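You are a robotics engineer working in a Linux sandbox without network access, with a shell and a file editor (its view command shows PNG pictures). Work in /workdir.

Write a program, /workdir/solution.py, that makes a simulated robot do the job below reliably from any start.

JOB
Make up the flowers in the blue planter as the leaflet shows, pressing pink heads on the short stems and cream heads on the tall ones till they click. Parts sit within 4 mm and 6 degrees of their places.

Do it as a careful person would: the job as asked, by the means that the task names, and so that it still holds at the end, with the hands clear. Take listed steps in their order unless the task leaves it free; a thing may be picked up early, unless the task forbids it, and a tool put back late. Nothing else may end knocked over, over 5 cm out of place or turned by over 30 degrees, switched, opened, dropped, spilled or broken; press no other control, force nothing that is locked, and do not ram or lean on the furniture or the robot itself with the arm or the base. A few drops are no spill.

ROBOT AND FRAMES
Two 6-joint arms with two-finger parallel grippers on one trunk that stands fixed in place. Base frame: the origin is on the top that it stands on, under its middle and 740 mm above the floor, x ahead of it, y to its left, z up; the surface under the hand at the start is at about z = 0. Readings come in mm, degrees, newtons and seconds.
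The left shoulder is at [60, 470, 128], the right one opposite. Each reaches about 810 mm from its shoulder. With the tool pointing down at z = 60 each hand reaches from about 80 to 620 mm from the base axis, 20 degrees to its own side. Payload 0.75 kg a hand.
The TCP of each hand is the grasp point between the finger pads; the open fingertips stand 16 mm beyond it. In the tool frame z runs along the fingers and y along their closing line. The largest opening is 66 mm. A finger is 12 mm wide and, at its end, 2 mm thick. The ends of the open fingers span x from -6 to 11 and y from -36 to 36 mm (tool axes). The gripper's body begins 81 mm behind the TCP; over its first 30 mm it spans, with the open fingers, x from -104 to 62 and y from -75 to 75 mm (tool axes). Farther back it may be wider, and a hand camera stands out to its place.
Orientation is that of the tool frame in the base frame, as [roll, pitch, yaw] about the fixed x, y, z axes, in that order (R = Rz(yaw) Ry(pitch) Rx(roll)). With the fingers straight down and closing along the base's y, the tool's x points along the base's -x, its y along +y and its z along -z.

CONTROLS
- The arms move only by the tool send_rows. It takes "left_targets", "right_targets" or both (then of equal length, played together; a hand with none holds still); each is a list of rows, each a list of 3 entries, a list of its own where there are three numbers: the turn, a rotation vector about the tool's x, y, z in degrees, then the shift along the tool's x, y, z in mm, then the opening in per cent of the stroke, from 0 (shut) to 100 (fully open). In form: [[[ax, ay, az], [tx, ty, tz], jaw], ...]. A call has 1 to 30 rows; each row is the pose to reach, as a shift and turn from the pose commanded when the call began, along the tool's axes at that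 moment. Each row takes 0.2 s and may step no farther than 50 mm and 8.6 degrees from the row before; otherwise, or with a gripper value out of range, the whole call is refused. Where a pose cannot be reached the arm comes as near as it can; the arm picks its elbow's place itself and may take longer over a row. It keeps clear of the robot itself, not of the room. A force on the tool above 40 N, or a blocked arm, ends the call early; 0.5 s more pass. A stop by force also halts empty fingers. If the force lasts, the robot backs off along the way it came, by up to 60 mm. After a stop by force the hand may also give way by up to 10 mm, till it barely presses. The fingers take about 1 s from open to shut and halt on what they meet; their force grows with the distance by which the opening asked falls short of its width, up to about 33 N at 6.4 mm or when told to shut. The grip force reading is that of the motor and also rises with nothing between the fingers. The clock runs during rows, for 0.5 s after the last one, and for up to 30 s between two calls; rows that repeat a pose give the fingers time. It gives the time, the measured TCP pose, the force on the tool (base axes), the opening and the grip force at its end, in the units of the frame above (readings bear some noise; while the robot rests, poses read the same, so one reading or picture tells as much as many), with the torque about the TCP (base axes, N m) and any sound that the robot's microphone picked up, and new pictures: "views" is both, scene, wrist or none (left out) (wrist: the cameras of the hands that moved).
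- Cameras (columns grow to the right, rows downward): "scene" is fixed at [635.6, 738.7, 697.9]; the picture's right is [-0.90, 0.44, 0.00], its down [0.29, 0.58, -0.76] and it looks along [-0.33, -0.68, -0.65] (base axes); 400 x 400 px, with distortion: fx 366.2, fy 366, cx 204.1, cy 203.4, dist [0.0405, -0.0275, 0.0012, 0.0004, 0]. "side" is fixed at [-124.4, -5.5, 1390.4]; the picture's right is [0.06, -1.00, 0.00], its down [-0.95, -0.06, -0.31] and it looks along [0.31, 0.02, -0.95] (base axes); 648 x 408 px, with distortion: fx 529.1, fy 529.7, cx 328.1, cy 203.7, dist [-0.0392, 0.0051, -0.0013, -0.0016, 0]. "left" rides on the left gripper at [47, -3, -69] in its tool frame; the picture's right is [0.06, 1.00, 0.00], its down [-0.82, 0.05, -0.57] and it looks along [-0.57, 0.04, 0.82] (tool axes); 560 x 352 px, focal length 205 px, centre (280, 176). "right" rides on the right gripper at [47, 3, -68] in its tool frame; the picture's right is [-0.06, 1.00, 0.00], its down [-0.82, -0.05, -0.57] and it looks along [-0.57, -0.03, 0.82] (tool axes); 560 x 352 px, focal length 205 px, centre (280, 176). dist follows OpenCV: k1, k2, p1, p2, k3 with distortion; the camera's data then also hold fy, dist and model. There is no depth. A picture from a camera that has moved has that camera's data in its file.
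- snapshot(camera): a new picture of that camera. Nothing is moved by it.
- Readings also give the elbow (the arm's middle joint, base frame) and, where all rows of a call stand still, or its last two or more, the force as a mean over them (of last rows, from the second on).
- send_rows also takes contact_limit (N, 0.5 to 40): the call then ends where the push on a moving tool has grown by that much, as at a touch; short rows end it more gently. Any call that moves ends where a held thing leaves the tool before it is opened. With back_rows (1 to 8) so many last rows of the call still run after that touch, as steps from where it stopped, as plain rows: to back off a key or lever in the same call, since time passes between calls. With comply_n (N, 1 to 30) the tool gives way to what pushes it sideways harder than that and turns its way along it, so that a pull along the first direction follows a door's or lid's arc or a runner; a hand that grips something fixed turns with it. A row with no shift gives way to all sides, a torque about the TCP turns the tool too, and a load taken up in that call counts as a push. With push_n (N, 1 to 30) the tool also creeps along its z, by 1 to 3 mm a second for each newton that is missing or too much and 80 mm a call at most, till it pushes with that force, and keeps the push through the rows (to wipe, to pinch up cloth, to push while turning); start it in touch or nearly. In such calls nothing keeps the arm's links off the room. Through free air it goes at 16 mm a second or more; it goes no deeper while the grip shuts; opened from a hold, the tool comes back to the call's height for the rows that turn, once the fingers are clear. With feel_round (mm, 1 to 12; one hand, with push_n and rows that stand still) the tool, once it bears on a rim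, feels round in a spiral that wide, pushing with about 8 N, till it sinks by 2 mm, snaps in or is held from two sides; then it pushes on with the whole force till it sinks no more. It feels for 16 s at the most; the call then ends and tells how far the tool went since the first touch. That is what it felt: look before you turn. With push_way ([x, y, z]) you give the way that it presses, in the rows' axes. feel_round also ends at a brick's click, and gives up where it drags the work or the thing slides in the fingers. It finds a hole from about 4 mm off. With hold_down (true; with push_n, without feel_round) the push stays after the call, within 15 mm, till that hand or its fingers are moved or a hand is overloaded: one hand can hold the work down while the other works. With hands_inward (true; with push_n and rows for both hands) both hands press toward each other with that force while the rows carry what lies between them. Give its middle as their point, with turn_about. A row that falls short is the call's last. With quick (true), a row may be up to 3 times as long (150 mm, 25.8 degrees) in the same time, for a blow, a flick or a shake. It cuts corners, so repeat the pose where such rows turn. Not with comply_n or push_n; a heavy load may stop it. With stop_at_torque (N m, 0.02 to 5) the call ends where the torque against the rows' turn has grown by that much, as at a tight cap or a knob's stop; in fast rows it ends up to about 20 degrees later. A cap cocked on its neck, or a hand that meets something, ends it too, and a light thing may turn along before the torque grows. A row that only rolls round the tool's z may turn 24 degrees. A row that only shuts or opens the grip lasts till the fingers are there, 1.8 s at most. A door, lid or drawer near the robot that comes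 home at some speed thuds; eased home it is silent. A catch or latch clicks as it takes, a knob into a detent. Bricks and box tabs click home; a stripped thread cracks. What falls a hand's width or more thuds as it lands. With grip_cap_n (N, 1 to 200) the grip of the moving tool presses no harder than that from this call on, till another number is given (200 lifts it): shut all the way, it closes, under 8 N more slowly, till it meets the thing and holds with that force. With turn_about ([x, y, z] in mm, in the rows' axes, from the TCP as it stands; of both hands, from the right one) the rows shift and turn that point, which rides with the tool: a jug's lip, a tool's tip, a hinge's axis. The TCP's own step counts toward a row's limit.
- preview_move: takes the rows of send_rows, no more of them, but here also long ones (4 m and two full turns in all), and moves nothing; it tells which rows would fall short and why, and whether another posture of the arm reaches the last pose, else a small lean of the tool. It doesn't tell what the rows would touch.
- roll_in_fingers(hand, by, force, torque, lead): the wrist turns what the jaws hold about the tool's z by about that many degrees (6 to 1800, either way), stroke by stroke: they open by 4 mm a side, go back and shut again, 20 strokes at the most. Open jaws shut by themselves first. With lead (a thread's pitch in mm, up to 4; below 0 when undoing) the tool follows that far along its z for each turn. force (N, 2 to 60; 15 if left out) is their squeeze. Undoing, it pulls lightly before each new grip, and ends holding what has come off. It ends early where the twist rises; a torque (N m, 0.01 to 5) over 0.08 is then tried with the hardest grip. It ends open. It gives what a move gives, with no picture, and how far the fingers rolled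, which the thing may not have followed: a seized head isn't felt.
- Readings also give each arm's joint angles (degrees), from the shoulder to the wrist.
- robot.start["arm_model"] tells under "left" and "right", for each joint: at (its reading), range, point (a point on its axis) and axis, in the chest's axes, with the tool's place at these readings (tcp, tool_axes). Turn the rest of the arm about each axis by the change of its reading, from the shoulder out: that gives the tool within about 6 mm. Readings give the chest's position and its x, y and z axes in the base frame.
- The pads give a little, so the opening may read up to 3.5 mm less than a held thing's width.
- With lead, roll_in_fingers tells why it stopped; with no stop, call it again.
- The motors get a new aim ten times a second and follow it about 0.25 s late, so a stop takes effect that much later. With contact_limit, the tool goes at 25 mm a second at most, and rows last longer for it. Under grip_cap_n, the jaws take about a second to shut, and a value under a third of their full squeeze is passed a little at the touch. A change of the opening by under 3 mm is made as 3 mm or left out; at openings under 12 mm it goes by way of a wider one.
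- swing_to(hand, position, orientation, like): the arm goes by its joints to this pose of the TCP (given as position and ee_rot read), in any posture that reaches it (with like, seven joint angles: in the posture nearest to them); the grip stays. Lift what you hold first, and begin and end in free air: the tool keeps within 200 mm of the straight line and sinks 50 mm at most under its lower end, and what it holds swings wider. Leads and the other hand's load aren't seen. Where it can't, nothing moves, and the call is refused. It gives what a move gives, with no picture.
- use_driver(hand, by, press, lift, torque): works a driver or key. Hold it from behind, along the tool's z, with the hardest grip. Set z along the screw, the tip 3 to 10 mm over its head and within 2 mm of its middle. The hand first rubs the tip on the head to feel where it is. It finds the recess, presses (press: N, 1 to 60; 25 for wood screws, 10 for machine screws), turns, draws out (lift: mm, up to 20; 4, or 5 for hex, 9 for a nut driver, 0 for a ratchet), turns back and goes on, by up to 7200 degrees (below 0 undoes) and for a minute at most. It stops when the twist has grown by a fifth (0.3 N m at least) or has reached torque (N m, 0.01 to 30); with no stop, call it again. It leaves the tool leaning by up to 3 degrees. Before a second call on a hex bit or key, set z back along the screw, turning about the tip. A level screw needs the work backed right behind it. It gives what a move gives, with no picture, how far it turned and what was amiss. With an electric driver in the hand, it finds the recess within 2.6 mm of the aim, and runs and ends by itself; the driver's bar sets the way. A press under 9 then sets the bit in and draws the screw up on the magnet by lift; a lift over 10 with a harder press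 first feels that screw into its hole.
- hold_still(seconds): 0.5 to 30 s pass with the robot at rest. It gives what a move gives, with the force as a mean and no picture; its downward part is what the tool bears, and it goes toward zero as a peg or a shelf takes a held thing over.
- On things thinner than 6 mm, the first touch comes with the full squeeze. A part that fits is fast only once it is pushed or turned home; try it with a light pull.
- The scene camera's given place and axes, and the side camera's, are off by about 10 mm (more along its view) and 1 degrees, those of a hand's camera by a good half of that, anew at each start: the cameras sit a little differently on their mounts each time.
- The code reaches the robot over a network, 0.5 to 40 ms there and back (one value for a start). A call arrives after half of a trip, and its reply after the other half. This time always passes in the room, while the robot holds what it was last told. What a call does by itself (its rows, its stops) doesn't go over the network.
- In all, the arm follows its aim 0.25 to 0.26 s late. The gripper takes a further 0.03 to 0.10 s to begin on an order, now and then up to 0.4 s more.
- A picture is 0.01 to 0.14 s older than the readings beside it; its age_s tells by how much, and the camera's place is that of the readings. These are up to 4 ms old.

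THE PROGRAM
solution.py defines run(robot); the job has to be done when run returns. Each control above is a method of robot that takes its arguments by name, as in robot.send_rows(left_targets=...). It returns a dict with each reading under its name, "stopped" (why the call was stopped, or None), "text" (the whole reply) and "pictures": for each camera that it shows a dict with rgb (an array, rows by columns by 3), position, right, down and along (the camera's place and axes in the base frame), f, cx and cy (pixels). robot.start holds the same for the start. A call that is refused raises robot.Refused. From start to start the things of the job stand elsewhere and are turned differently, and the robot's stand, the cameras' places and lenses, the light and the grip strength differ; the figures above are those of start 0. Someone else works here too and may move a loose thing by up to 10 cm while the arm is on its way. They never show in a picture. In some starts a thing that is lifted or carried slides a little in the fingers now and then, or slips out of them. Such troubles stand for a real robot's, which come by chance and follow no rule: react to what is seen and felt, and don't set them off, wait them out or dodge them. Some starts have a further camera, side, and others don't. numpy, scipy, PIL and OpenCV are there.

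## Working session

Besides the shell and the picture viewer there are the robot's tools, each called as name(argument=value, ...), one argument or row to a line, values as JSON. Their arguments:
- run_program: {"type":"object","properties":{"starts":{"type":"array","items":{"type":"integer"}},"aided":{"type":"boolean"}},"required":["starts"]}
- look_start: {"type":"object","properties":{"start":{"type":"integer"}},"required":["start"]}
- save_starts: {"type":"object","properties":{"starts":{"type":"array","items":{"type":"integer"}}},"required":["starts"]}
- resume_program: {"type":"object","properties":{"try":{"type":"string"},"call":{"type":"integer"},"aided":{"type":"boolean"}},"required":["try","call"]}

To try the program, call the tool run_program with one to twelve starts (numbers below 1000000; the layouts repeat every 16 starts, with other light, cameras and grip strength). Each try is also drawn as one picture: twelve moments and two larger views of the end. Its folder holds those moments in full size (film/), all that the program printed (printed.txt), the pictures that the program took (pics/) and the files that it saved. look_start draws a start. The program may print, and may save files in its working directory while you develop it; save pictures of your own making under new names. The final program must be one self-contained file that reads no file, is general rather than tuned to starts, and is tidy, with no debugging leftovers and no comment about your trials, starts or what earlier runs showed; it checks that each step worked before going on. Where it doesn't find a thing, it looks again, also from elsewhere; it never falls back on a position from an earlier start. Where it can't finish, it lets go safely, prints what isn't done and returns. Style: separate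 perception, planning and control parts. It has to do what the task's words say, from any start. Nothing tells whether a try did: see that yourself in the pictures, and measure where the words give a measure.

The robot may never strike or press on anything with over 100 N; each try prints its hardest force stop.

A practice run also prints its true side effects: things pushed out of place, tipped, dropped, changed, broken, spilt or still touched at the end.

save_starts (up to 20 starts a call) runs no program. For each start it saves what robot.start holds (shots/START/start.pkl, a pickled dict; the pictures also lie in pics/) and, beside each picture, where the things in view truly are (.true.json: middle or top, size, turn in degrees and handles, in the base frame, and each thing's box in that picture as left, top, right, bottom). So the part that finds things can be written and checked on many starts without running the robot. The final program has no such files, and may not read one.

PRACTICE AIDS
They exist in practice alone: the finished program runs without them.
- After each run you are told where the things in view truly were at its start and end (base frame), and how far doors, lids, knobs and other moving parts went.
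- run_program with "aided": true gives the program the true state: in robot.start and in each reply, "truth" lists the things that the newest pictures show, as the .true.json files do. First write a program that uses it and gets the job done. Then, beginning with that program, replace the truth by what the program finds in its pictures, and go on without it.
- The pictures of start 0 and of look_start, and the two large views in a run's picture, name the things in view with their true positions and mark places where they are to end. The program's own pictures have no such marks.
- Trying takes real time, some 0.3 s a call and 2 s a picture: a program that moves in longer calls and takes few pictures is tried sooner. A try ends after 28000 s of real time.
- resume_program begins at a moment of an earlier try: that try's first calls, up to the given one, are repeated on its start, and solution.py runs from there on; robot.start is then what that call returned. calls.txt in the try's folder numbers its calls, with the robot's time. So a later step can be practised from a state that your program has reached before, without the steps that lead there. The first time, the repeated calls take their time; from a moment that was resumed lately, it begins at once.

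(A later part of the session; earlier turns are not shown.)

```bash
cd /workdir && cat src/d_fit.py && cat src/b_parts.py && cat dev/tools.py dev/t74.py dev/devlog.py
```

```text
from c_calib import *
# ======================================================================================
# Perception: colours, and fitting a part's outline to pictures
# ======================================================================================


def ramp(value, low, high):
    return np.clip((value - low) / (high - low), 0, 1)


def sample(image, pixels):
    """The image's values at a table of pixels; zero outside it."""
    return cv2.remap(image, pixels.astype(np.float32), None, cv2.INTER_LINEAR)


def clear_mask(view):
    """One where the camera sees past its own fingers, else zero."""
    if 'clear' not in view.cache:
        mask = np.ones((view.height, view.width), np.uint8)
        for side in (-1, 1):
            cuts = [[[x, side * (view.openings[view.hand] / 2 + y), z] for x in (low, high) for y in (inner, outer)]
                    for z, low, high, inner, outer in np.vstack([[16.5, -3, 9, 0, 2], FINGER])]
            pixels = view.project(carry(view.tool, cuts))[0].astype(np.int32)
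            for pair in zip(pixels, pixels[1:]):
                cv2.fillConvexPoly(mask, cv2.convexHull(np.vstack(pair)), 0)
        view.cache['clear'] = cv2.erode(mask, np.ones((3, 3), np.uint8), borderValue=0).astype(np.float32)
    return view.cache['clear']


def measure_table_colour(views):
    """The median colour of the work area, which is mostly bare table, in one camera's pictures."""
    spots = np.stack(np.meshgrid(np.arange(0, 520, 13), np.arange(-520, 520, 13), 0), -1)[:, :, 0]
    seen = []
    for view in views:
        pixels = view.project(spots)[0]
        seen.append(sample(view.rgb, pixels)[sample(clear_mask(view), pixels) == 1])
    return np.maximum(np.median(np.vstack(seen), 0), 1)


def tints(view):
    """Brightness, greenness and coolness of each pixel, all relative to the table."""
    if 'tints' not in view.cache:
        smooth = cv2.GaussianBlur(view.rgb.astype(np.float32), (0, 0), 0.6)
        red, green, blue = cv2.split(np.log(smooth / view.model.table_colour.astype(np.float32) + 0.06))
        view.cache['tints'] = green, 1.45 * green - red - 0.45 * blue, blue - 0.55 * green - 0.45 * red
    return view.cache['tints']


def standing_out(light):
    """How much brighter or darker each pixel is than its wider surroundings."""
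    small = np.clip(128 + 64 * light[::4, ::4], 0, 255).astype(np.uint8)
    return light - (cv2.resize(cv2.medianBlur(small, 25), light.shape[::-1]) - np.float32(128)) / 64


COLOURS = {
    'green': lambda light, green, cool: np.clip(green / 0.4, -0.1, 1.3),
    'stalk': lambda light, green, cool: ramp(green, 0.08, 0.2) * ramp(green - 0.8 * cool, 0.14, 0.28),
    'leaf': lambda light, green, cool: ramp(green, 0.07, 0.14) * ramp(0.8 * cool - green, -0.4, -0.22),
    'yellow': lambda light, green, cool: ramp(green, 0.08, 0.2) * ramp(light, -2.4, -1.2),
    'pink': lambda light, green, cool: ramp(-green, 0.08, 0.4),
    'cream': lambda light, green, cool: ramp(np.abs(standing_out(light) + 0.05), 0.12, 0.3) * ramp(green, -0.3, -0.15),
    'pale': lambda light, green, cool: ramp(-np.abs(green), -0.25, -0.12) * ramp(light, -1.3, -0.9),
    'blue': lambda light, green, cool: ramp(cool, 0.2, 0.4) * ramp(light, -1.6, -1.2),
    'oak': lambda light, green, cool: ramp(-cool, 0.04, 0.16) * ramp(-np.abs(green), -0.2, -0.1),
    'dark': lambda light, green, cool: ramp(cv2.dilate(light, np.ones((9, 9))) - light, 0.15, 1.0),
}


def colour_map(view, colour):
    if colour not in view.cache:
        view.cache[colour] = COLOURS[colour](*tints(view))
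    return view.cache[colour]


def cut_off_behind(view, corners):
    """The corners of that part of a convex piece which lies well in front of a camera."""
    depth = view.project(corners)[1] - 15
    ahead = depth > 0
    share = depth[ahead, None] / (depth[ahead, None] - depth[~ahead])
    cuts = corners[ahead, None] + share[..., None] * (corners[~ahead] - corners[ahead, None])
    return np.vstack([corners[ahead], cuts.reshape(-1, 3)])


def outline(view, frame, shape, above=-np.inf, screens=(), spacing=2.0):
    """For each coloured piece: points of its visible outline, their pixels and outward normals."""
    hulls = []
    for piece in shape:
        corners = carry(frame, piece.corners)
        to_eye = view.eye - corners.mean(0)
        corners = cut_off_behind(view, corners)
        if len(corners) > 2 and (unit(to_eye) @ frame[:3, 2] * piece.mark > 0.35 or not piece.mark):
            pixels, depth = view.project(corners)
            order = cv2.convexHull(pixels.astype(np.float32), returnPoints=False)[:, 0]
            sides = pixels[np.roll(order, -1)] - pixels[order]
            hulls.append((piece, corners[order], pixels[order], depth[order], sides,
                          unit(sides)[:, ::-1] * [1, -1], norm(to_eye)))
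    for piece, corners, pixels, depth, sides, normals, distance in hulls:
        if piece.colour is None:
            continue
        reached = np.r_[0, np.cumsum(norm(sides))]
        at = np.linspace(0, reached[-1], int(np.clip(reached[-1] / spacing, 8, 1500)), endpoint=False) + 1e-3
        k = np.searchsorted(reached[1:-1], at)
        share = ((at - reached[k]) / norm(sides)[k])[:, None]
        spots, after = pixels[k] + share * sides[k], (k + 1) % len(pixels)
        share = share / (share + (1 - share) * (depth[after] / depth[k])[:, None])
        points = corners[k] + share * (corners[after] - corners[k])
        shown = (sample(clear_mask(view), spots[None])[0] == 1) & (points[:, 2] > above)
        shown &= np.cumsum(shown) % (1 + shown.sum() // 200) == 0
        for other, _, its_pixels, _, _, its_normals, its_distance in hulls:
            in_front = other.colour in ('green', None) or its_distance < distance
            if other is not piece and (other.colour == piece.colour or in_front and not (other.mark or piece.mark)):
                shown &= ((spots[:, None] - its_pixels) * its_normals).sum(2).max(1) > 1
        if screens and shown.any():
            shown[shown] = in_sight(view.eye, points[shown], screens)
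        if shown.any():
            yield piece, points[shown], spots[shown], normals[k][shown]


def find_edges(view, colour, pixels, normals, reach):
    """How far along each normal the colour ends, and how clearly (0 to 1)."""
    steps = np.arange(-np.ceil(reach) - 2, np.ceil(reach) + 2.1, 0.5)
    line = pixels[:, None] + steps[:, None] * normals[:, None]
    amount, clear = sample(colour_map(view, colour), line), sample(clear_mask(view), line)
    rgb = sample(view.rgb, line).astype(float)
    drop = amount[:, :-6] - amount[:, 6:]
    if colour == 'pale':
        drop = amount[:, :-6] * norm(np.log((rgb[:, :-6] + 20) / (rgb[:, 6:] + 20))) / 0.4
    drop = np.clip(drop, 0, 1) * (clear[:, :-6] * clear[:, 6:] == 1)
    change, steps = norm(rgb[:, 4:-2] - rgb[:, 2:-4]), steps[3:-3]
    best = (drop * np.sqrt(change) / (1 + (steps / reach) ** 2)).argmax(1)
    near = (np.abs(steps - steps[best, None]) < 1.1) * (change ** 3 + 1e-6)
    return near @ steps / near.sum(1), ramp(drop[np.arange(len(best)), best], 0.15, 0.5)


class Fit:
    """A part's frame, fitted so that its outline lies on the edges in the pictures.

    spread tells how far it may shift (mm) and turn (degrees) about the pivot, along the given axes.
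    With a carrier (a pose) the frame and the axes are given relative to that.
    Only what lies above the given level, and behind none of the screens (solids), counts.
    """

    SWELL = 0.6  # By so many pixels, blur may push the whole outline out or in.

    def __init__(self, shape, frame, views, spread, pivot=(0, 0, 0), axes=np.eye(3), carrier=np.eye(4),
                 above=-np.inf, screens=()):
        self.shape, self.views, self.carrier, self.screens = shape, views, carrier, screens
        self.first, self.axes, self.pivot, self.above = frame, axes, carry(frame, pivot), above
        self.spread = np.array(spread, float) * [1, 1, 1, DEG, DEG, DEG]
        self.frame, self.moved = frame, np.zeros(6)
        self.agreement, self.doubt = 0.0, np.diag(self.spread ** 2)
        (self.hits, self.colours), (self.places, self.facings) = np.zeros((2, 0)), np.zeros((2, 0, 3))

    def run(self, reach=6.0):
        """Edges are first sought within reach (mm), then ever nearer."""
        while True:
            self.step(reach)
            if reach < 0.8:
                return self
            reach *= 0.55

    def step(self, reach):
        """Moves the part toward the edges that are found within a reach (mm) of its outline."""
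        frame, axes, found = self.carrier @ self.frame, self.carrier[:3, :3] @ self.axes, []
        pivot = carry(self.carrier, self.pivot + self.axes @ self.moved[:3])
        for view in self.views:
            for piece, points, pixels, normals in outline(view, frame, self.shape, self.above, self.screens):
                depth = view.project(points)[1]
                reaches = np.maximum([reach, 0], 0.6 * piece.roughness)
                span, near = np.clip(reaches * view.focal / depth.mean(), 1.5, 30)
                miss, clearness = find_edges(view, piece.colour, pixels, normals, span)
                noise = np.hypot(0.7 * span, piece.roughness * view.focal / depth)
                away = -(normals * (pixels - view.centre)).sum(1)
                slope = np.c_[view.focal * normals, away] / depth[:, None] @ view.camera[:3, :3].T
                found.append((np.c_[slope @ axes, np.cross(points - pivot, slope) @ axes] * self.spread, miss,
                              clearness / (1 + (1.6 * miss / span) ** 2) ** 2 / noise ** 2,
                              clearness * (np.abs(miss) < near), carry(inverse(frame), points),
                              (unit(slope) @ frame[:3, :3]) ** 2, np.full(len(miss), piece.colour)))
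        if not found:
            self.agreement = 0.0
            (self.hits, self.colours), (self.places, self.facings) = np.zeros((2, 0)), np.zeros((2, 0, 3))
            return
        rows, misses, weights, self.hits, self.places, self.facings, self.colours = map(np.concatenate, zip(*found))
        rows = np.c_[rows, np.full(len(rows), self.SWELL)]
        doubt = np.linalg.inv(rows.T @ (rows * weights[:, None]) + np.eye(7))[:6]
        self.moved += self.spread * (doubt @ (rows.T @ (weights * misses) - np.r_[self.moved / self.spread, 0]))
        spin = turn(self.axes @ self.moved[3:])
        self.frame = pose(self.pivot + self.axes @ self.moved[:3] - spin @ self.pivot, spin) @ self.first
        self.agreement = self.hits.mean()
        self.doubt = doubt[:, :6] * np.outer(self.spread, self.spread)

    @property
    def evenness(self):
        """The agreement, with each colour counting alike."""
        return np.mean([self.hits[self.colours == colour].mean() for colour in set(self.colours)] or 0)

    def end_seen(self, place, axis=2):
        """How well (0 to 1) the pictures bear out that the part ends at this place along one of its axes."""
        weight = self.facings[:, axis] * (np.abs(self.places[:, axis] - place) < 2.5)
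        return weight @ self.hits / (weight.sum() + 0.1)

    def doubt_at(self, point):
        """The covariance of a point of the part, along the axes that its frame is given in."""
        lever = carry(self.frame, point) - self.pivot - self.axes @ self.moved[:3]
        slope = np.c_[self.axes, np.cross(self.axes.T, lever).T]
        return slope @ self.doubt @ slope.T
from a_geom import *
# ======================================================================================
# The parts. Each one's frame has its origin at the foot and its z toward the top.
# ======================================================================================

PLANTER_SIZE = np.array([272.0, 74.0, 44.0])
BLOCK_SIZE = np.array([256.0, 58.0, 50.0])
PLANTER_FLOOR, PLANTER_RIM = 8.0, 42.0
FRONT_HOLES = np.array([[x, -16.0, 0] for x in range(-105, 106, 35)])
BACK_HOLES = np.array([[x, 16.0, 0] for x in range(-105, 106, 70)])
HOLES = np.vstack([FRONT_HOLES, BACK_HOLES])
LENGTH = {'planter': 44.0, 'block': 50.0, 'sprig': 122.0, 'short stem': 134.0, 'tall stem': 181.0,
          'pink head': 40.0, 'cream head': 40.0}
STEM_RADIUS, STALK_RADIUS, PEG_RADIUS, PEG_LENGTH, BARE_STALK = 3.3, 3.0, 2.2, 10.0, 66.0
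BOWL_HEIGHT, BOWL_RADIUS = 26.0, 21.0
RACK_SIZE = np.array([244.0, 166.0, 31.0])
RACK_HOLES = {'short stem': np.array([[x, 0.0, 0] for x in (-66, 0, 66)]),
              'tall stem': np.array([[x, 58.0, 0] for x in (-99, -33, 33, 99)])}


class Piece:
    """A convex piece of a part, whose colour names what sets its outline off.

    A mark is seen only from above (1) or only from below (-1). The true outline may be off by the roughness.
    """

    def __init__(self, corners, colour, mark=0, roughness=0.0):
        self.corners, self.colour, self.mark, self.roughness = np.array(corners, float), colour, mark, roughness


def lathe(profile, colour, mark=0, at=(0, 0, 0), roughness=0.0):
    """A round piece, from (height, radius) pairs."""
    ring = heading(np.arange(20) * np.pi / 10)
    return Piece(np.vstack([at + z * UP + radius * ring for z, radius in profile]), colour, mark, roughness)


def slab(size, profile, rounding, colour):
    """A box with round upright edges, from (height, inset) pairs."""
    arcs = [(np.sign(heading(start + 45 * DEG)), heading(start + np.linspace(0, 90, 4) * DEG))
            for start in np.arange(4) * 90 * DEG]
    return Piece(np.vstack([corner * (size / 2 - rounding) + (rounding - inset) * arc + z * UP
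                            for z, inset in profile for corner, arc in arcs]), colour)


def stem_shape(length):
    return [lathe([(0, 2.8), (1.5, STEM_RADIUS), (length - PEG_LENGTH, STEM_RADIUS)], 'green'),
            lathe([(length - PEG_LENGTH, PEG_RADIUS), (length - 1, PEG_RADIUS), (length, 1.5)], 'green')]


def head_shape(colour):
    bowl = [(12, 12), (16, 17.2), (21, 20.4), (BOWL_HEIGHT, BOWL_RADIUS), (33, 18.5), (38, 12)]
    return [lathe([(0, 7), (11, 7)], 'green'), lathe([(0, 2.5)], 'dark', -1),
            lathe([(12.5, 11)], 'green', -1, roughness=3), lathe([(37, 3.8)], 'yellow', 1, roughness=2),
            lathe(bowl, colour, roughness=2.5)]


SHAPES = {
    'planter': [slab(PLANTER_SIZE, [(0, 2), (2, 0), (39.5, 0), (41.5, 2)], 8, 'blue')],
    'block': [slab(BLOCK_SIZE, [(0, 0), (49, 0), (50, 1)], 1.5, 'oak')]
    + [lathe([(BLOCK_SIZE[2], 3.3)], 'dark', 1, hole) for hole in HOLES],
    'sprig': [lathe([(0, 2.6), (1, STALK_RADIUS), (BARE_STALK + 10, STALK_RADIUS)], 'green'),
              lathe([(BARE_STALK, 4), (88, 21), (108, 21), (122, 8)], None)],
    'short stem': stem_shape(LENGTH['short stem']),
    'tall stem': stem_shape(LENGTH['tall stem']),
    'pink head': head_shape('pink'),
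    'cream head': head_shape('cream'),
}
# Off the table, a cream bowl may be seen against anything.
RAISED_SHAPES = {**SHAPES, 'cream head': head_shape('pale')}

# Swollen boxes (middle, half sizes, radius) that fill each part.
BULK = {
< truncated lines 279-364 >
...tep,y0+h/2,step):
        c=int(round((h/2-(y-y0))/res-.5));cv2.line(o,(0,c),(im.shape[1],c),(255,255,255),1);cv2.putText(im,'%d'%y,(1,c-2),0,.35,(255,255,0),1)
    return cv2.addWeighted(im,.7,o,.3,0)
def survey_run(s): return f'01{5 if s<8 else 6}_start{s}'
def all_truth(L):
    T={}
    for l in L:
        t=l.get('truth') or []
        for a in (t['things'] if isinstance(t,dict) else t): T[(a['name'],tuple(a['centre']))]=a
    return list(T.values())
def true_axis(a): return np.sin(a['tilt']*DEG)*heading((a['yaw']-90)*DEG)+np.cos(a['tilt']*DEG)*UP
def load_survey(s):
    E,P=pickle.load(open(f'/workdir/runs/{survey_run(s)}/cal.pkl','rb'))
    L=pickle.load(open(f'/workdir/runs/{survey_run(s)}/log.pkl','rb'))
    V=old_views(survey_run(s),E,'survey')[1]
    for h in SIDE: E[h].table_colour=measure_table_colour([v for v in V if v.hand==h])
    return E,V,all_truth(L[:20]),P
def level_warp(v,im,z,res=2,x0=-120,x1=860,y0=-720,y1=720):
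    xs=np.arange(x1,x0,-res);ys=np.arange(y1,y0,-res)
    P=np.stack(np.broadcast_arrays(xs[:,None],ys[None],z),-1); uv,d=v.project(P); uv[d<1]=-9
    return cv2.remap(im,uv[...,0].astype(np.float32),uv[...,1].astype(np.float32),cv2.INTER_LINEAR,borderValue=[np.nan]*4)

def overlay(v,frame,shape,zoom=5,pad=10,size=None,edges=True):
    o=list(outline(v,frame,shape)); 
    c=v.project(carry(frame,np.vstack([p.corners for p in shape])))[0]
    lo=np.clip(c.min(0)-pad,0,[550,342]).astype(int); hi=np.clip(c.max(0)+pad,lo+8,[560,352]).astype(int)
    if size: zoom=size/max(hi-lo)
    im=np.clip(v.rgb[lo[1]:hi[1],lo[0]:hi[0]]*(170/v.model.table_colour),0,255).astype(np.uint8)
    im=cv2.resize(im,None,fx=zoom,fy=zoom,interpolation=cv2.INTER_CUBIC)
    for piece,P,px,n in o:
        m,w=find_edges(v,piece.colour,px,n,1.5)
        for p,nn,mm,ww in zip(px,n,m,w):
            cv2.circle(im,tuple(((p-lo+.5)*zoom).astype(int)),1,(255,255,0) if ww>.5 else (255,0,0),-1)
    return im
def true_frame(a,O=np.zeros(3)):
    c=np.array(a['centre'])+O; n=a['name']
    if 'planter' in n or 'block' in n: return pose(c-UP*a['size'][2]/2,axis_turn(2,a['yaw']*DEG))
    ax=true_axis(a); return upright_frame(c-ax*a['size'][2]/2,ax)
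def kind_of(a):
    n=a['name']
    for k,w in (('planter','planter'),('block','block'),('sprig','sprig'),('short stem','short'),('tall stem','tall'),('pink head','pink'),('cream head','cream')):
        if w in n: return k

def stream(run,lo=0,hi=10**9):
    """{call: (name,args,reply)} with decoded pictures"""
    out={}
    with open(f'/workdir/runs/{run}/log.pkl','rb') as f:
        while True:
            try: c,n,k,d=pickle.load(f)
            except EOFError: break
            if c>hi: break
            if c>=lo:
                d['pictures']={h:dict(p,rgb=cv2.imdecode(p['rgb'],1)) for h,p in d['pictures'].items()}
                out[c]=(n,k,d)
    return out
def load_job(run,call=None):
    js=sorted(int(f.split('job')[-1][:-4]) for f in glob.glob(f'/workdir/runs/{run}/job*.pkl'))
    c=max([j for j in js if call is None or j<=call] or js[:1])
    return pickle.load(open(f'/workdir/runs/{run}/job{c}.pkl','rb'))
def set_reply(job,S,call):
    rep=dict(job.rig.link.reply)
    for c in sorted(S):
        if c<=call: rep.update(S[c][2])
    job.rig.link.reply=rep
def truths(d,word=''):
    t=d.get('truth') or []
    return [a for a in (t['things'] if isinstance(t,dict) else t) if word in a['name']]
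"""lengthwise check of the block: false alarms and catches"""
from tools import *
from multiprocessing import Pool
def one(run):
    L=open(f'/workdir/runs/{run}/out.txt').read().split('\n')
    C=[(int(l.split()[0]),float(l.split()[3])) for l in L if ' confirm block' in l][:3]
    hand=next((l.split(']')[1].split()[0] for l in L if ' PICK block' in l),None)
    if len(C)<3 or min(a for _,a in C)<.6: return None
    try: job=load_job(run,C[0][0]); S=stream(run,C[0][0]-3,C[-1][0])
    except Exception as e: return None
    rig=job.rig; thing=rig.room.of_kind('block')[0]; out=[]
    for c,_ in C:
        set_reply(job,S,c); v=View(rig.link.models,hand,rig.link.reply); sc=rig.screens([thing])
        fit=refit_thing(thing,v,7,sc); 
        if fit.agreement<.6: return None
        thing.frame=fit.frame; t=time.time(); fa=fits_farther_along(fit); t=time.time()-t; row=[]
        for s in (-70,14,70):
            f=refit_thing(Thing('block',thing.frame@pose(s*EX)),v,4,sc); row.append('.' if f.agreement<.35 else '+' if fits_farther_along(f) else 'X')
        out.append(f"{fit.agreement:.2f} {'FALSE' if fa else 'ok'} {''.join(row)}")
    return run,' | '.join(out),round(t,1)
runs=[f.split("/")[-2] for f in sorted(glob.glob("/workdir/runs/04[1-3]*/out.txt")+glob.glob("/workdir/runs/03[1-4]*/out.txt"))]
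with Pool(os.cpu_count()) as p:
    for r in p.imap(one,runs):
        if r: print(*r)
"""development logging: out.txt, overlay pictures, checkpoints"""
import pickle,time,os,sys
import numpy as np
S=dict(f=None,calls=0,clock=0,n=0,stop=None,show=True,robot=None)
class Stop(BaseException): pass
def fmt(a):
    if isinstance(a,np.ndarray): return np.array2string(a,precision=1 if np.abs(a).max(initial=0)>1.01 else 2,suppress_small=True,max_line_width=200,separator=' ')
    if isinstance(a,(float,np.floating)): return f'{a:.2f}'.rstrip('0').rstrip('.')
    if isinstance(a,(list,tuple)): return '['+' '.join(map(fmt,a))+']'
    return str(a)
def log(*a,job=None):
    if S['f'] is None: return
    print(S['calls'],*map(fmt,a),*([f"t={S['clock']:.0f} cpu={time.process_time():.0f} mb={__import__('resource').getrusage(0).ru_maxrss//1024}"] if job else []),file=S['f'],flush=True)
    if job:
        r=job.rig.link.robot; job.rig.link.robot=None; rep=job.rig.link.reply; job.rig.link.reply={k:v for k,v in rep.items() if k!='pictures'}
        pickle.dump(job,open(f"job{S['calls']}.pkl",'wb')); job.rig.link.robot=r; job.rig.link.reply=rep
        if S['stop'] and S['stop'](a): raise Stop()
def show(tag,*items):
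    if S['f'] is None or not S['show']: return
    import cv2
    from d_fit import outline,find_edges,carry
    from mont import mont
    ims=[]
    for v,frame,fit in items:
        o=list(outline(v,frame,fit.shape,fit.above,fit.screens))
        c=np.vstack([px for _,_,px,_ in o]) if o else np.array([[0,0],[559,351]])
        m=(c.min(0)+c.max(0))/2; r=max(np.ptp(c,axis=0).max()/2+12,35)
        lo=np.clip(m-r,0,[550,342]).astype(int); hi=np.clip(m+r,lo+8,[560,352]).astype(int); zoom=330/max(hi-lo)
        im=cv2.resize(np.clip(v.rgb[lo[1]:hi[1],lo[0]:hi[0]]*(170/v.model.table_colour),0,255).astype(np.uint8),None,fx=zoom,fy=zoom,interpolation=cv2.INTER_CUBIC)
        for piece,P,px,n in o:
            mm,w=find_edges(v,piece.colour,px,n,1.5)
            for p,ww in zip(px,w): cv2.circle(im,tuple(((p-lo+.5)*zoom).astype(int)),1,(255,255,0) if ww>.5 else (255,0,0),-1)
        im=cv2.copyMakeBorder(im,0,max(0,330-im.shape[0]),0,max(0,330-im.shape[1]),0)[:330,:330].copy()
        cv2.putText(im,f"{S['calls']} {tag} {v.hand[0]} {fit.agreement:.2f}",(3,14),0,.5,(0,255,255)); ims.append(im)
    S['n']+=1
    cv2.imwrite(f"s_{S['calls']:04d}_{S['n']:03d}_{tag}.jpg",np.hstack(ims)[...,::-1])
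SKIP=('stops so far','stopped in','left_','right_','chest','text','truth','pictures','clock','arm_model')
class Rec:
    def __init__(s,robot,calls=0):
        s.r=robot; s.start=robot.start; s.Refused=robot.Refused; S['f']=open('out.txt','w'); S['calls']=calls; s.g=open('log.pkl','wb'); s.keep('start',{},robot.start)
    def keep(s,name,k,r):
        import cv2
        d=dict(r); d['pictures']={h:dict(p,rgb=cv2.imencode('.png',p['rgb'])[1]) for h,p in (r.get('pictures') or {}).items() if h in('left','right')}
        pickle.dump((S['calls'],name,k,d),s.g); s.g.flush()
    def __getattr__(s,name):
        def f(**k):
            r=getattr(s.r,name)(**k); S['calls']+=1; S['clock']=r.get('clock',S['clock']); s.keep(name,k,r)
            ex={k:v for k,v in r.items() if not k.startswith(SKIP) and 'allow' not in k and v}
            if ex: log('   !',name,ex)
            return r
        return f
def final(job):
    from a_geom import inverse,carry,pose,axis_turn,DEG,norm
    from b_parts import HOLES
    r=job.rig.link.robot.snapshot(camera='scene'); T=r.get('truth')
    if not T: return
    T=T['things'] if isinstance(T,dict) else T
    pl=[a for a in T if 'planter' in a['name']]
    if not pl: return
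    F=inverse(pose(pl[0]['centre'],axis_turn(2,pl[0]['yaw']*DEG))); H=np.vstack([HOLES,-HOLES]); bad=[]
    for a in T:
        n=a['name']; p=carry(F,np.array(a['centre'],float))
        if 'planter' in n: continue
        z={'block':11,'sprig':47,'short':53,'tall':76.5,'pink':130,'cream':177}[next(k for k in('block','sprig','short','tall','pink','cream',' ') if k in n)] if any(k in n for k in('block','sprig','short','tall','pink','cream')) else None
        if z is None: continue
        e=norm(p[:2]) if 'block' in n else norm(H[:,:2]-p[:2]).min()
        bad.append(f"{n.split()[0] if 'flower' in n else n.split()[-1]}:{e:.0f},{p[2]-z:.0f},{a['tilt']:.0f}"+'!!'*bool(e>3.5 or abs(p[2]-z)>2 or a['tilt']>5))
    log('TRUTH',' '.join(bad))
def main(robot,resume=None,stop=None,patch=None):
    import k_job,traceback
    S['stop']=stop
    if resume:
        job=pickle.load(open(f'/workdir/runs/{resume[0]}/job{resume[1]}.pkl','rb')); job.rig.link.robot=Rec(robot,resume[1]); job.rig.link.reply={**job.rig.link.reply,**robot.start}
    else: job=k_job.Job(Rec(robot))
    if patch: patch(job)
    try: job.run(); log('END',job=job); final(job)
    except Stop: pass
    except Exception: log('CRASH',traceback.format_exc()); raise
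def drops(job):
    """lets parts fall on their way, to practise the recovery"""
    import h_arm,zlib
    seed=zlib.crc32(str(job.rig.link.reply['left_position']).encode()); R=np.random.default_rng(seed)
    kinds=['sprig','short stem','pink head','tall stem','cream head']
    plan={k:[int(R.integers(3)),R.uniform(.1,1)] for k in R.choice(kinds,3,replace=False)}
    if R.random()<.4: plan['block']=[0,R.uniform(.1,1)]
    log('DROPS',plan); orig=h_arm.Arm.travel; follow=h_arm.Arm.follow
    def travel(self,corners,pace=.85):
        p=self.held and plan.get(self.held.kind)
        if p:
            p[0]-=1
            if p[0]==-1:
                self.follow=lambda path:follow(self,path[:max(2,int(p[1]*len(path)))])
                orig(self,corners,pace); del self.follow
                log('SETBACK (injected drop)',self.held.kind,(self.tool@self.held.frame)[:3,3].round())
                self.grip(min(self.opening+14,66)); self.grip(0); return False
        return orig(self,corners,pace)
    h_arm.Arm.travel=travel
def halfpress(job):
    """misses and half presses on purpose, saving what the watcher sees after the lift"""
    import j_skills,copy
    from j_skills import UP,shifted,Setback,heading
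    R=np.random.default_rng(1); seen=set(); orig=j_skills.Skills.press_head
    def keep(self,arm,watcher,place,gauge,tag):
        arm.relax(); depth=gauge.depth(arm.tool)
        self.rig.slide(arm,shifted(arm.tool,(depth+16)*UP),4)
        view=watcher.look(); T=self.rig.link.reply.get('truth'); log('SAMPLE',tag,depth)
        pickle.dump(dict(tag=tag,view=view,gauge=gauge,tool=arm.tool,hand=arm.hand,screens=self.rig.screens([place.base],[arm]),truth=T,depth=depth,seat=place.seat),open(f"half{S['calls']}.pkl",'wb'))
    def press_head(self,arm,watcher,place,gauge):
        arm.creep(gauge.foot,gauge.goal+4.5*UP,-UP,2.0); self.measure(arm,watcher,place,gauge)
        key=id(place.base)
        if key not in seen:
            seen.add(key); goal=gauge.goal.copy(); gauge.goal=goal+R.uniform(2,3.5)*heading(R.uniform(0,7))
            if self.press(arm,gauge,1.6): return True
            keep(self,arm,watcher,place,gauge,'miss'); raise Setback('(injected miss)')
        free=arm.force[2]; want=R.uniform(6,13); clicks=self.rig.link.clicks
        arm.creep(gauge.foot,gauge.goal-2.5*UP,-UP,1.2,4.0,0.75)
        for _ in range(5):
            if arm.force[2]-free>want: break
            arm.lean(-4*UP)
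        keep(self,arm,watcher,place,gauge,'half')
        if self.rig.link.clicks>clicks: arm.creep(gauge.foot,gauge.goal-9*UP,-UP,3); return True
        return orig(self,arm,watcher,place,gauge)
    j_skills.Skills.press_head=press_head
def jam(job):
    """weak presses, misses and pulled-out stems on purpose"""
    import j_skills
    from j_skills import UP,heading,Skills
    R=np.random.default_rng(2); press,caught,head=Skills.press,Skills.has_caught,Skills.press_head
    todo=['weak2','pull','miss','weak3','pull','miss','weak2']; seen=set(); now=dict(mode=None,left=0)
    def press_head(self,arm,watcher,place,gauge):
        key=tuple(np.round(np.linalg.solve(job.done[('block',None)].frame,place.frame)[:2,3]/12)); now['mode']=None
        if key not in seen and todo:
            seen.add(key); now['mode']=todo.pop(0); now['left']={'weak2':2,'weak3':3,'pull':9,'miss':1}[now['mode']]; log('SETBACK (injected)',now['mode'])
        return head(self,arm,watcher,place,gauge)
    def weak(self,arm,gauge,least=-np.inf):
        if not now['mode'] or now['left']<=0: return press(self,arm,gauge,least)
        now['left']-=1
        if now['mode']=='miss':
            gauge.goal=gauge.goal+R.uniform(2,3.5)*heading(R.uniform(0,7)); return press(self,arm,gauge,least)
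        free=arm.force[2]; clicks=self.rig.link.clicks
        arm.creep(gauge.foot,gauge.goal-2.5*UP,-UP,1.2,4.0,0.75)
        for _ in range(4):
            if arm.force[2]-free>8: break
            arm.lean(-4*UP)
        log('   weak press',gauge.depth(arm.tool)); return self.rig.link.clicks>clicks
    def has_caught(self,arm,watcher,place,gauge):
        if now['mode']=='pull':
            arm.relax(); return False
        r=caught(self,arm,watcher,place,gauge); log('SETBACK (info) caught',r); return r
    Skills.press,Skills.has_caught,Skills.press_head=weak,has_caught,press_head
def clumsy(job):
    """last-resort put-downs and missed handovers on purpose"""
    import j_skills,k_job
    from j_skills import Skills,backed
    ways,close,over=k_job.Job.ways_on,Skills.close_on,Skills.hand_over; todo={'sprig':2,'short stem':1,'pink head':1,'cream head':2}; now=dict(miss=0,n=0)
    def ways_on(self,arm,place):
        k=arm.held.kind
        if k in todo:
            todo[k]-=1
            if todo[k]==0: arm.tries_left=-2; log('SETBACK (injected) lay down',k)
        return ways(self,arm,place)
    def hand_over(self,give,take):
        now['n']+=1; now['miss']=now['n'] in (1,4)
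        try: return over(self,give,take)
        finally: now['miss']=0
    def close_on(arm,thing,grasp,where=None):
        if now['miss']:
            log('SETBACK (injected) missed handover'); grasp=backed(grasp,45); arm.go_straight(backed(grasp,5),8)
        return close(arm,thing,grasp,where)
    k_job.Job.ways_on,Skills.hand_over,Skills.close_on=ways_on,hand_over,staticmethod(close_on)
def blind(job):
    import j_skills
    j_skills.fits_farther_along=lambda fit:False
```

```bash
cd /workdir && cat src/i_rig.py && ls && ls runs 2>/dev/null | tail -40
```

```text
from h_arm import *
# ======================================================================================
# Control: both arms in the room, and looking about with their cameras
# ======================================================================================

# Postures (of the left arm) from which the cameras see all of the table, high above anything on it.
SURVEY = np.array([
    [-33, -39, 112, 15, 78, 120], [-68, -16, 92, 25, 77, 121], [-69, 3, 71, 41, 101, 97], [-32, 14, 58, -24, 87, 78],
    [4, 7, 60, 2, 97, 81], [14, -25, 97, 3, 101, 124], [35, -40, 113, -35, 89, 15], [15, -26, 109, -45, 100, -69],
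    [46, -24, 108, -47, 92, -111], [98, -23, 108, -43, 101, -85], [65, -16, 102, -40, 76, -107],
    [36, -2, 86, -37, 79, -91], [-22, 25, 51, -50, 99, -78], [-23, 9, 74, -44, 82, -123],
    [-57, -24, 105, -39, 70, -106], [-96, -29, 100, 22, 94, -93], [-112, -34, 111, 40, 92, -70]]) * DEG
RAISE = np.array([0, -14, 4, 0, 0, 0]) * DEG


class Rig:
    """Both arms, and what is known of the room."""

    def __init__(self, robot):
        self.link = Link(robot)
        self.arms = {hand: Arm(self.link, hand) for hand in SIDE}
        self.room = self.planner = None
        self.chance = np.random.default_rng(0)

    @property
    def holder(self):
        return next((arm for arm in self.arms.values() if arm.held), None)

    def other(self, arm):
        return self.arms[OTHER[arm.hand]]

    def check_hold(self, arm):
        """Raises a setback if the arm has lost what it held, or has come to hold it by a wrong spot."""
        if arm.held and not is_held_width(arm.held.kind, arm.opening):
            arm.grip(0)
            if arm.opening < EMPTY_WIDTH:
                lost, arm.held = Thing(arm.held.kind, arm.tool @ arm.held.frame), None
                raise Setback(f'the {lost.kind} is not in the fingers', lost.middle)
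            if arm.tries_left >= 0:
                arm.tries_left = -1
                raise Setback(f'the {arm.held.kind} has slipped in the fingers')

    def expect(self, arm, done, text):
        self.check_hold(arm)
        if not done:
            raise Setback(f'the {arm.hand} arm was held up {text}')

    def route(self, arm, goal):
        """The corners of a free way to a posture, if need be back along the arm's trail; None if there is none."""
        upright = arm.held.axis if arm.held and arm.held.kind == 'block' else None
        space = self.planner.space(arm.hand, (), self.other(arm).solids())
        way = functools.partial(space.route, chance=self.chance, opening=arm.opening, load=arm.load, upright=upright)
        corners, parked = way(arm.q, goal), mirrored(arm.hand, PARK)
        if corners is None:
            onward = way(parked, goal)
            back = onward and (way(arm.q, parked, through=arm.trail) or way(arm.q, parked))
            corners = back and back + onward
        return corners

    def move(self, arm, goal, corners=None):
        """Takes an arm to a posture by a free way; it goes on where a row merely falls short."""
        for tries_left in (2, 1, 0):
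            if np.abs(arm.q - goal).max() < 1.5 * DEG:
                return
            corners = corners or self.route(arm, goal)
            if corners is None:
                raise Setback(f'the {arm.hand} arm has no free way')
            log('move', arm.hand, (np.array(corners) / DEG).round().astype(int).tolist())  # dev
            arm.trail += [arm.q, *corners]
            done, corners = arm.travel(corners, 0.6 if arm.held else 0.85), None
            log('   off', (arm.q - goal) / DEG)  # dev
            self.expect(arm, done or tries_left and not self.link.reply['stopped'], 'on its way')
            if done:
                return

    def slide(self, arm, tool, step=12.0):
        """Takes the tool to a pose on a straight line."""
        self.expect(arm, arm.go_straight(tool, step), 'on a straight move')

    def park(self, arm):
        self.move(arm, mirrored(arm.hand, PARK))
        arm.trail.clear()

    def screens(self, skip=(), arms=()):
        """What may hide something from a camera."""
        return (self.room.TRUNK + [solid for thing in self.room.things if thing not in skip for solid in thing.solids()]
                + [solid for arm in arms for solid in arm.model.solids(arm.q, arm.opening)])

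    def turn_to(self, arm, sight):
        """Brings a free hand to where its camera has this sight; false if there is no such place."""
        other = self.other(arm)
        screens = self.screens(sight.skip, [other]) + self.room.sheets
        for posture in self.planner.viewpoints(arm.hand, sight, screens, other.solids(), arm.q):
            corners = self.route(arm, posture)
            if corners:
                if arm.opening < FULL_OPENING - 4:
                    arm.grip(FULL_OPENING)
                self.move(arm, posture, corners)
                log('viewpoint', arm.hand, (carry(arm.tool, arm.model.mount[:3, 3]) - sight.points.mean(0)).round())  # dev
                return True
        return False

    def sweep(self, jitter):
        """Pictures from all the survey postures, each moved at random by about so many degrees."""
        views = []
        for arm in self.arms.values():
            if not arm.held:
                arm.grip(FULL_OPENING)
                for posture in SURVEY:
                    change = self.chance.normal(size=6) * jitter * DEG * [1, 0, 0, 1, 1, 2]
                    self.expect(arm, arm.travel([mirrored(arm.hand, posture + change)]), 'while looking about')
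                    views.append(arm.look())
                self.expect(arm, arm.travel([mirrored(arm.hand, PARK)]), 'while looking about')
        return views

    def first_survey(self):
        """Calibrates the arms by the pictures of a sweep, and finds the room and the parts in them."""
        for arm in self.arms.values():
            self.expect(arm, arm.travel([arm.q + RAISE]), 'while rising')
        for arm in self.arms.values():
            self.expect(arm, arm.travel([mirrored(arm.hand, PARK)]), 'while rising')
        views = self.sweep(0)
        if not Calibration(list(self.link.models.values()), views).fit():
            views += self.sweep(3)
            if not Calibration(list(self.link.models.values()), views).fit():
                raise Setback('the cameras could not be calibrated')
        for hand, model in self.link.models.items():
            model.table_colour = measure_table_colour([view for view in views if view.hand == hand])
        self.room = Room(views)
        self.room.take_in(views, WORK_LOW, WORK_HIGH)
        self.level_on_table(views)
        self.room.mark_out()
        self.planner = Planner(self.link.models, self.room)

    def level_on_table(self, views):
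        """Makes the table the level zero, going by the block, whose height is known."""
        for block in self.room.of_kind('block'):
            height = fit_thing(block, views, 3).frame[2, 3]
            log('table at', height)  # dev
            if block.axis[2] > 0.999 and abs(height) < 8:
                for model in self.link.models.values():
                    model.footing = shifted(model.footing, -height * UP)
                for thing in self.room.things:
                    thing.frame = shifted(thing.frame, -height * UP)
                    thing.settled()

    def take_in(self, views, low, high):
        self.room.take_in(views, low, high, [arm.held.kind for arm in self.arms.values() if arm.held])
        self.room.mark_out()

    def survey(self):
        """Looks over all of the table again."""
        for arm in self.arms.values():
            self.park(arm)
        self.take_in(self.sweep(3), WORK_LOW, WORK_HIGH)

    def views_of(self, sight, most):
        """Pictures from several sides, taken by the free hands, the nearer one first."""
        views, target, slopes = [], sight.points.mean(0), np.array(sight.slopes)
        for arm in self.arms.values():
            self.park(arm)
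        for arm in sorted(self.arms.values(), key=lambda arm: norm(shoulder(arm.hand) - target)):
            for change in (0, -20, 15, -10)[:most // 2 + 1]:
                sight.slopes = slopes + change
                if not arm.held and len(views) < most and self.turn_to(arm, sight):
                    views.append(arm.look())
                    sight.used.append(views[-1].eye)
            self.park(arm)
        return views

    def look_around(self, point, radius=150.0):
        """Looks from several sides at what lies round a point; false if there are too few places to do so from."""
        centre, reach = np.r_[point[:2], 30], np.array([radius, radius, 1e3])
        points = centre + np.vstack([0 * UP, radius / 2 * heading(np.arange(4) * np.pi / 2)])
        views = self.views_of(Sight(points, (270, 330, 400, 480), (60, 48, 72)), 6)
        if len(views) >= 3:
            self.take_in(views, np.maximum(centre - reach, WORK_LOW), np.minimum(centre + reach, WORK_HIGH))
        log('found', [(t.kind, t.middle.round(), t.axis.round(2)) for t in self.room.things if norm(t.middle - centre) < radius * 1.4 and not t.fitted])  # dev
        return len(views) >= 3
__pycache__
bak
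dev
final.py
pics
runs
shots
solution.py
src
start0
up.py
v
040_start5020
040_start5023
040_start70005
041_start5011
041_start5012
041_start5020
041_start5021
041_start5022
041_start5023
042_start80003
042_start80004
042_start80005
042_start80012
042_start80014
042_start80015
043_start17
043_start25
043_start5009
043_start5012
043_start5023
043_start70005
043_start80004
043_start80014
044_start80004
045_start80004
046_start90000
046_start90001
046_start90002
046_start90003
046_start90004
046_start90005
047_start3
048_start90006
048_start90007
048_start90008
048_start90009
048_start90010
048_start90011
049_start90004
049_start90009
```

```bash
cd /workdir && ls runs/048_start90009 | head; ls runs/048_start90009/pics | wc -l; cat runs/048_start90009/printed.txt; tail -5 runs/048_start90009/calls.txt; ls runs/048_start90009/pics | tail -5; sed -n 68,130p src/b_parts.py; df -h /workdir | tail -1; nproc
```

```text
calls.txt
film
film.png
pics
printed.txt
solution.py
1022
pink head: the pink head has slipped in the fingers
pink head: the pink head missed its stem
pink head: the pink head missed its stem
pink head: the pink head has slipped in the fingers
cream head: the cream head has slipped in the fingers
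cream head: the cream head is not to be seen in its place
cream head: the tall stem is not where it was
cream head: the cream head missed its stem
cream head: the cream head missed its stem
cream head: the left arm was held up on a straight move
cream head: the left arm was held up on a straight move
cream head: the cream head missed its stem
cream head: the left arm was held up on a straight move
cream head: the cream head and its place cannot be seen well
cream head: the cream head missed its stem
cream head: the cream head missed its stem
cream head: the cream head missed its stem
cream head: the left arm was held up on a straight move
cream head: the cream head has slipped in the fingers
cream head: the tall stem is not where it was
cream head: the tall stem is not where it was
cream head: the tall stem is not where it was
cream head: the left arm was held up on a straight move
cream head: the cream head missed its stem
cream head: the cream head missed its stem
cream head: no loose cream head is in sight
cream head: no loose cream head is in sight
Not done: cream head at hole 8 (not fitted)
2303 4425.3 s snapshot
2304 4427.6 s send_rows
2305 4427.6 s snapshot
2306 4434.2 s send_rows
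2307 4435.1 s send_rows
977_right.png
979_right.json
979_right.png
988_right.json
988_right.png
# Off the table, a cream bowl may be seen against anything.
RAISED_SHAPES = {**SHAPES, 'cream head': head_shape('pale')}

# Swollen boxes (middle, half sizes, radius) that fill each part.
BULK = {
    'planter': [((0, 0, 4), (133, 34, 1), 3)] + [((0, y, 22), (133, 1, 19), 3) for y in (-33, 33)]
    + [((x, 0, 22), (1, 34, 19), 3) for x in (-132, 132)],
    'block': [((0, 0, 25), (124, 25, 21), 4)],
    'sprig': [((0, 0, 40), (0, 0, 36.5), 3.5)]
    + [((0, 0, z), (0, 0, 0), radius) for z, radius in ((72, 10), (84, 14), (100, 23))],
    **{kind: [((0, 0, LENGTH[kind] / 2), (0, 0, LENGTH[kind] / 2 - 3.5), 3.5)] for kind in RACK_HOLES},
    **{kind: [((0, 0, 7), (0, 0, 0), 7), ((0, 0, 23), (0, 0, 0), 20)] for kind in ('pink head', 'cream head')},
}


def family(kind):
    return kind.split()[-1]


class Thing:
    """A part, where it is believed to be, whether it has been fitted, and if so, whether it went home."""

    def __init__(self, kind, frame):
        self.kind, self.frame, self.fitted, self.home = kind, frame, False, True

    @property
    def axis(self):
        return self.frame[:3, 2]

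    def at(self, height):
        """The point on its axis so far from its foot."""
        return self.frame[:3, 3] + height * self.axis

    @property
    def middle(self):
        return self.at(LENGTH[self.kind] / 2)

    @property
    def corners(self):
        return carry(self.frame, np.vstack([piece.corners for piece in SHAPES[self.kind]]))

    def settled(self):
        """Puts right what can't be: a head at rest that leans a little, a part that reaches into the table."""
        if 'head' in self.kind and abs(self.axis[2]) > 0.96:
            axis = UP * np.sign(self.axis[2])
            self.frame = upright_frame(self.at(BOWL_HEIGHT) - BOWL_HEIGHT * axis, axis)
        self.frame = shifted(self.frame, max(0, -self.corners[:, 2].min()) * UP)
        return self

    def same_as(self, other):
        """Whether both take up the same space."""
        return family(self.kind) == family(other.kind) and norm(self.middle - other.middle) < 25

    def solids(self):
        return [Solid(self.frame @ pose(middle), half, radius) for middle, half, radius in BULK[self.kind]]

    def balls(self):
        """Balls (x, y, z, radius) that fill it."""
        balls = []
        for middle, half, radius in BULK[self.kind]:
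            spans = [np.linspace(-h, h, 1 + int(np.ceil(h / 8))) for h in half]
            balls += [[*carry(self.frame, np.add(middle, spot)), radius] for spot in itertools.product(*spans)]
        return np.array(balls)
/dev/vda        252G   17G   65G  21% /
2
```

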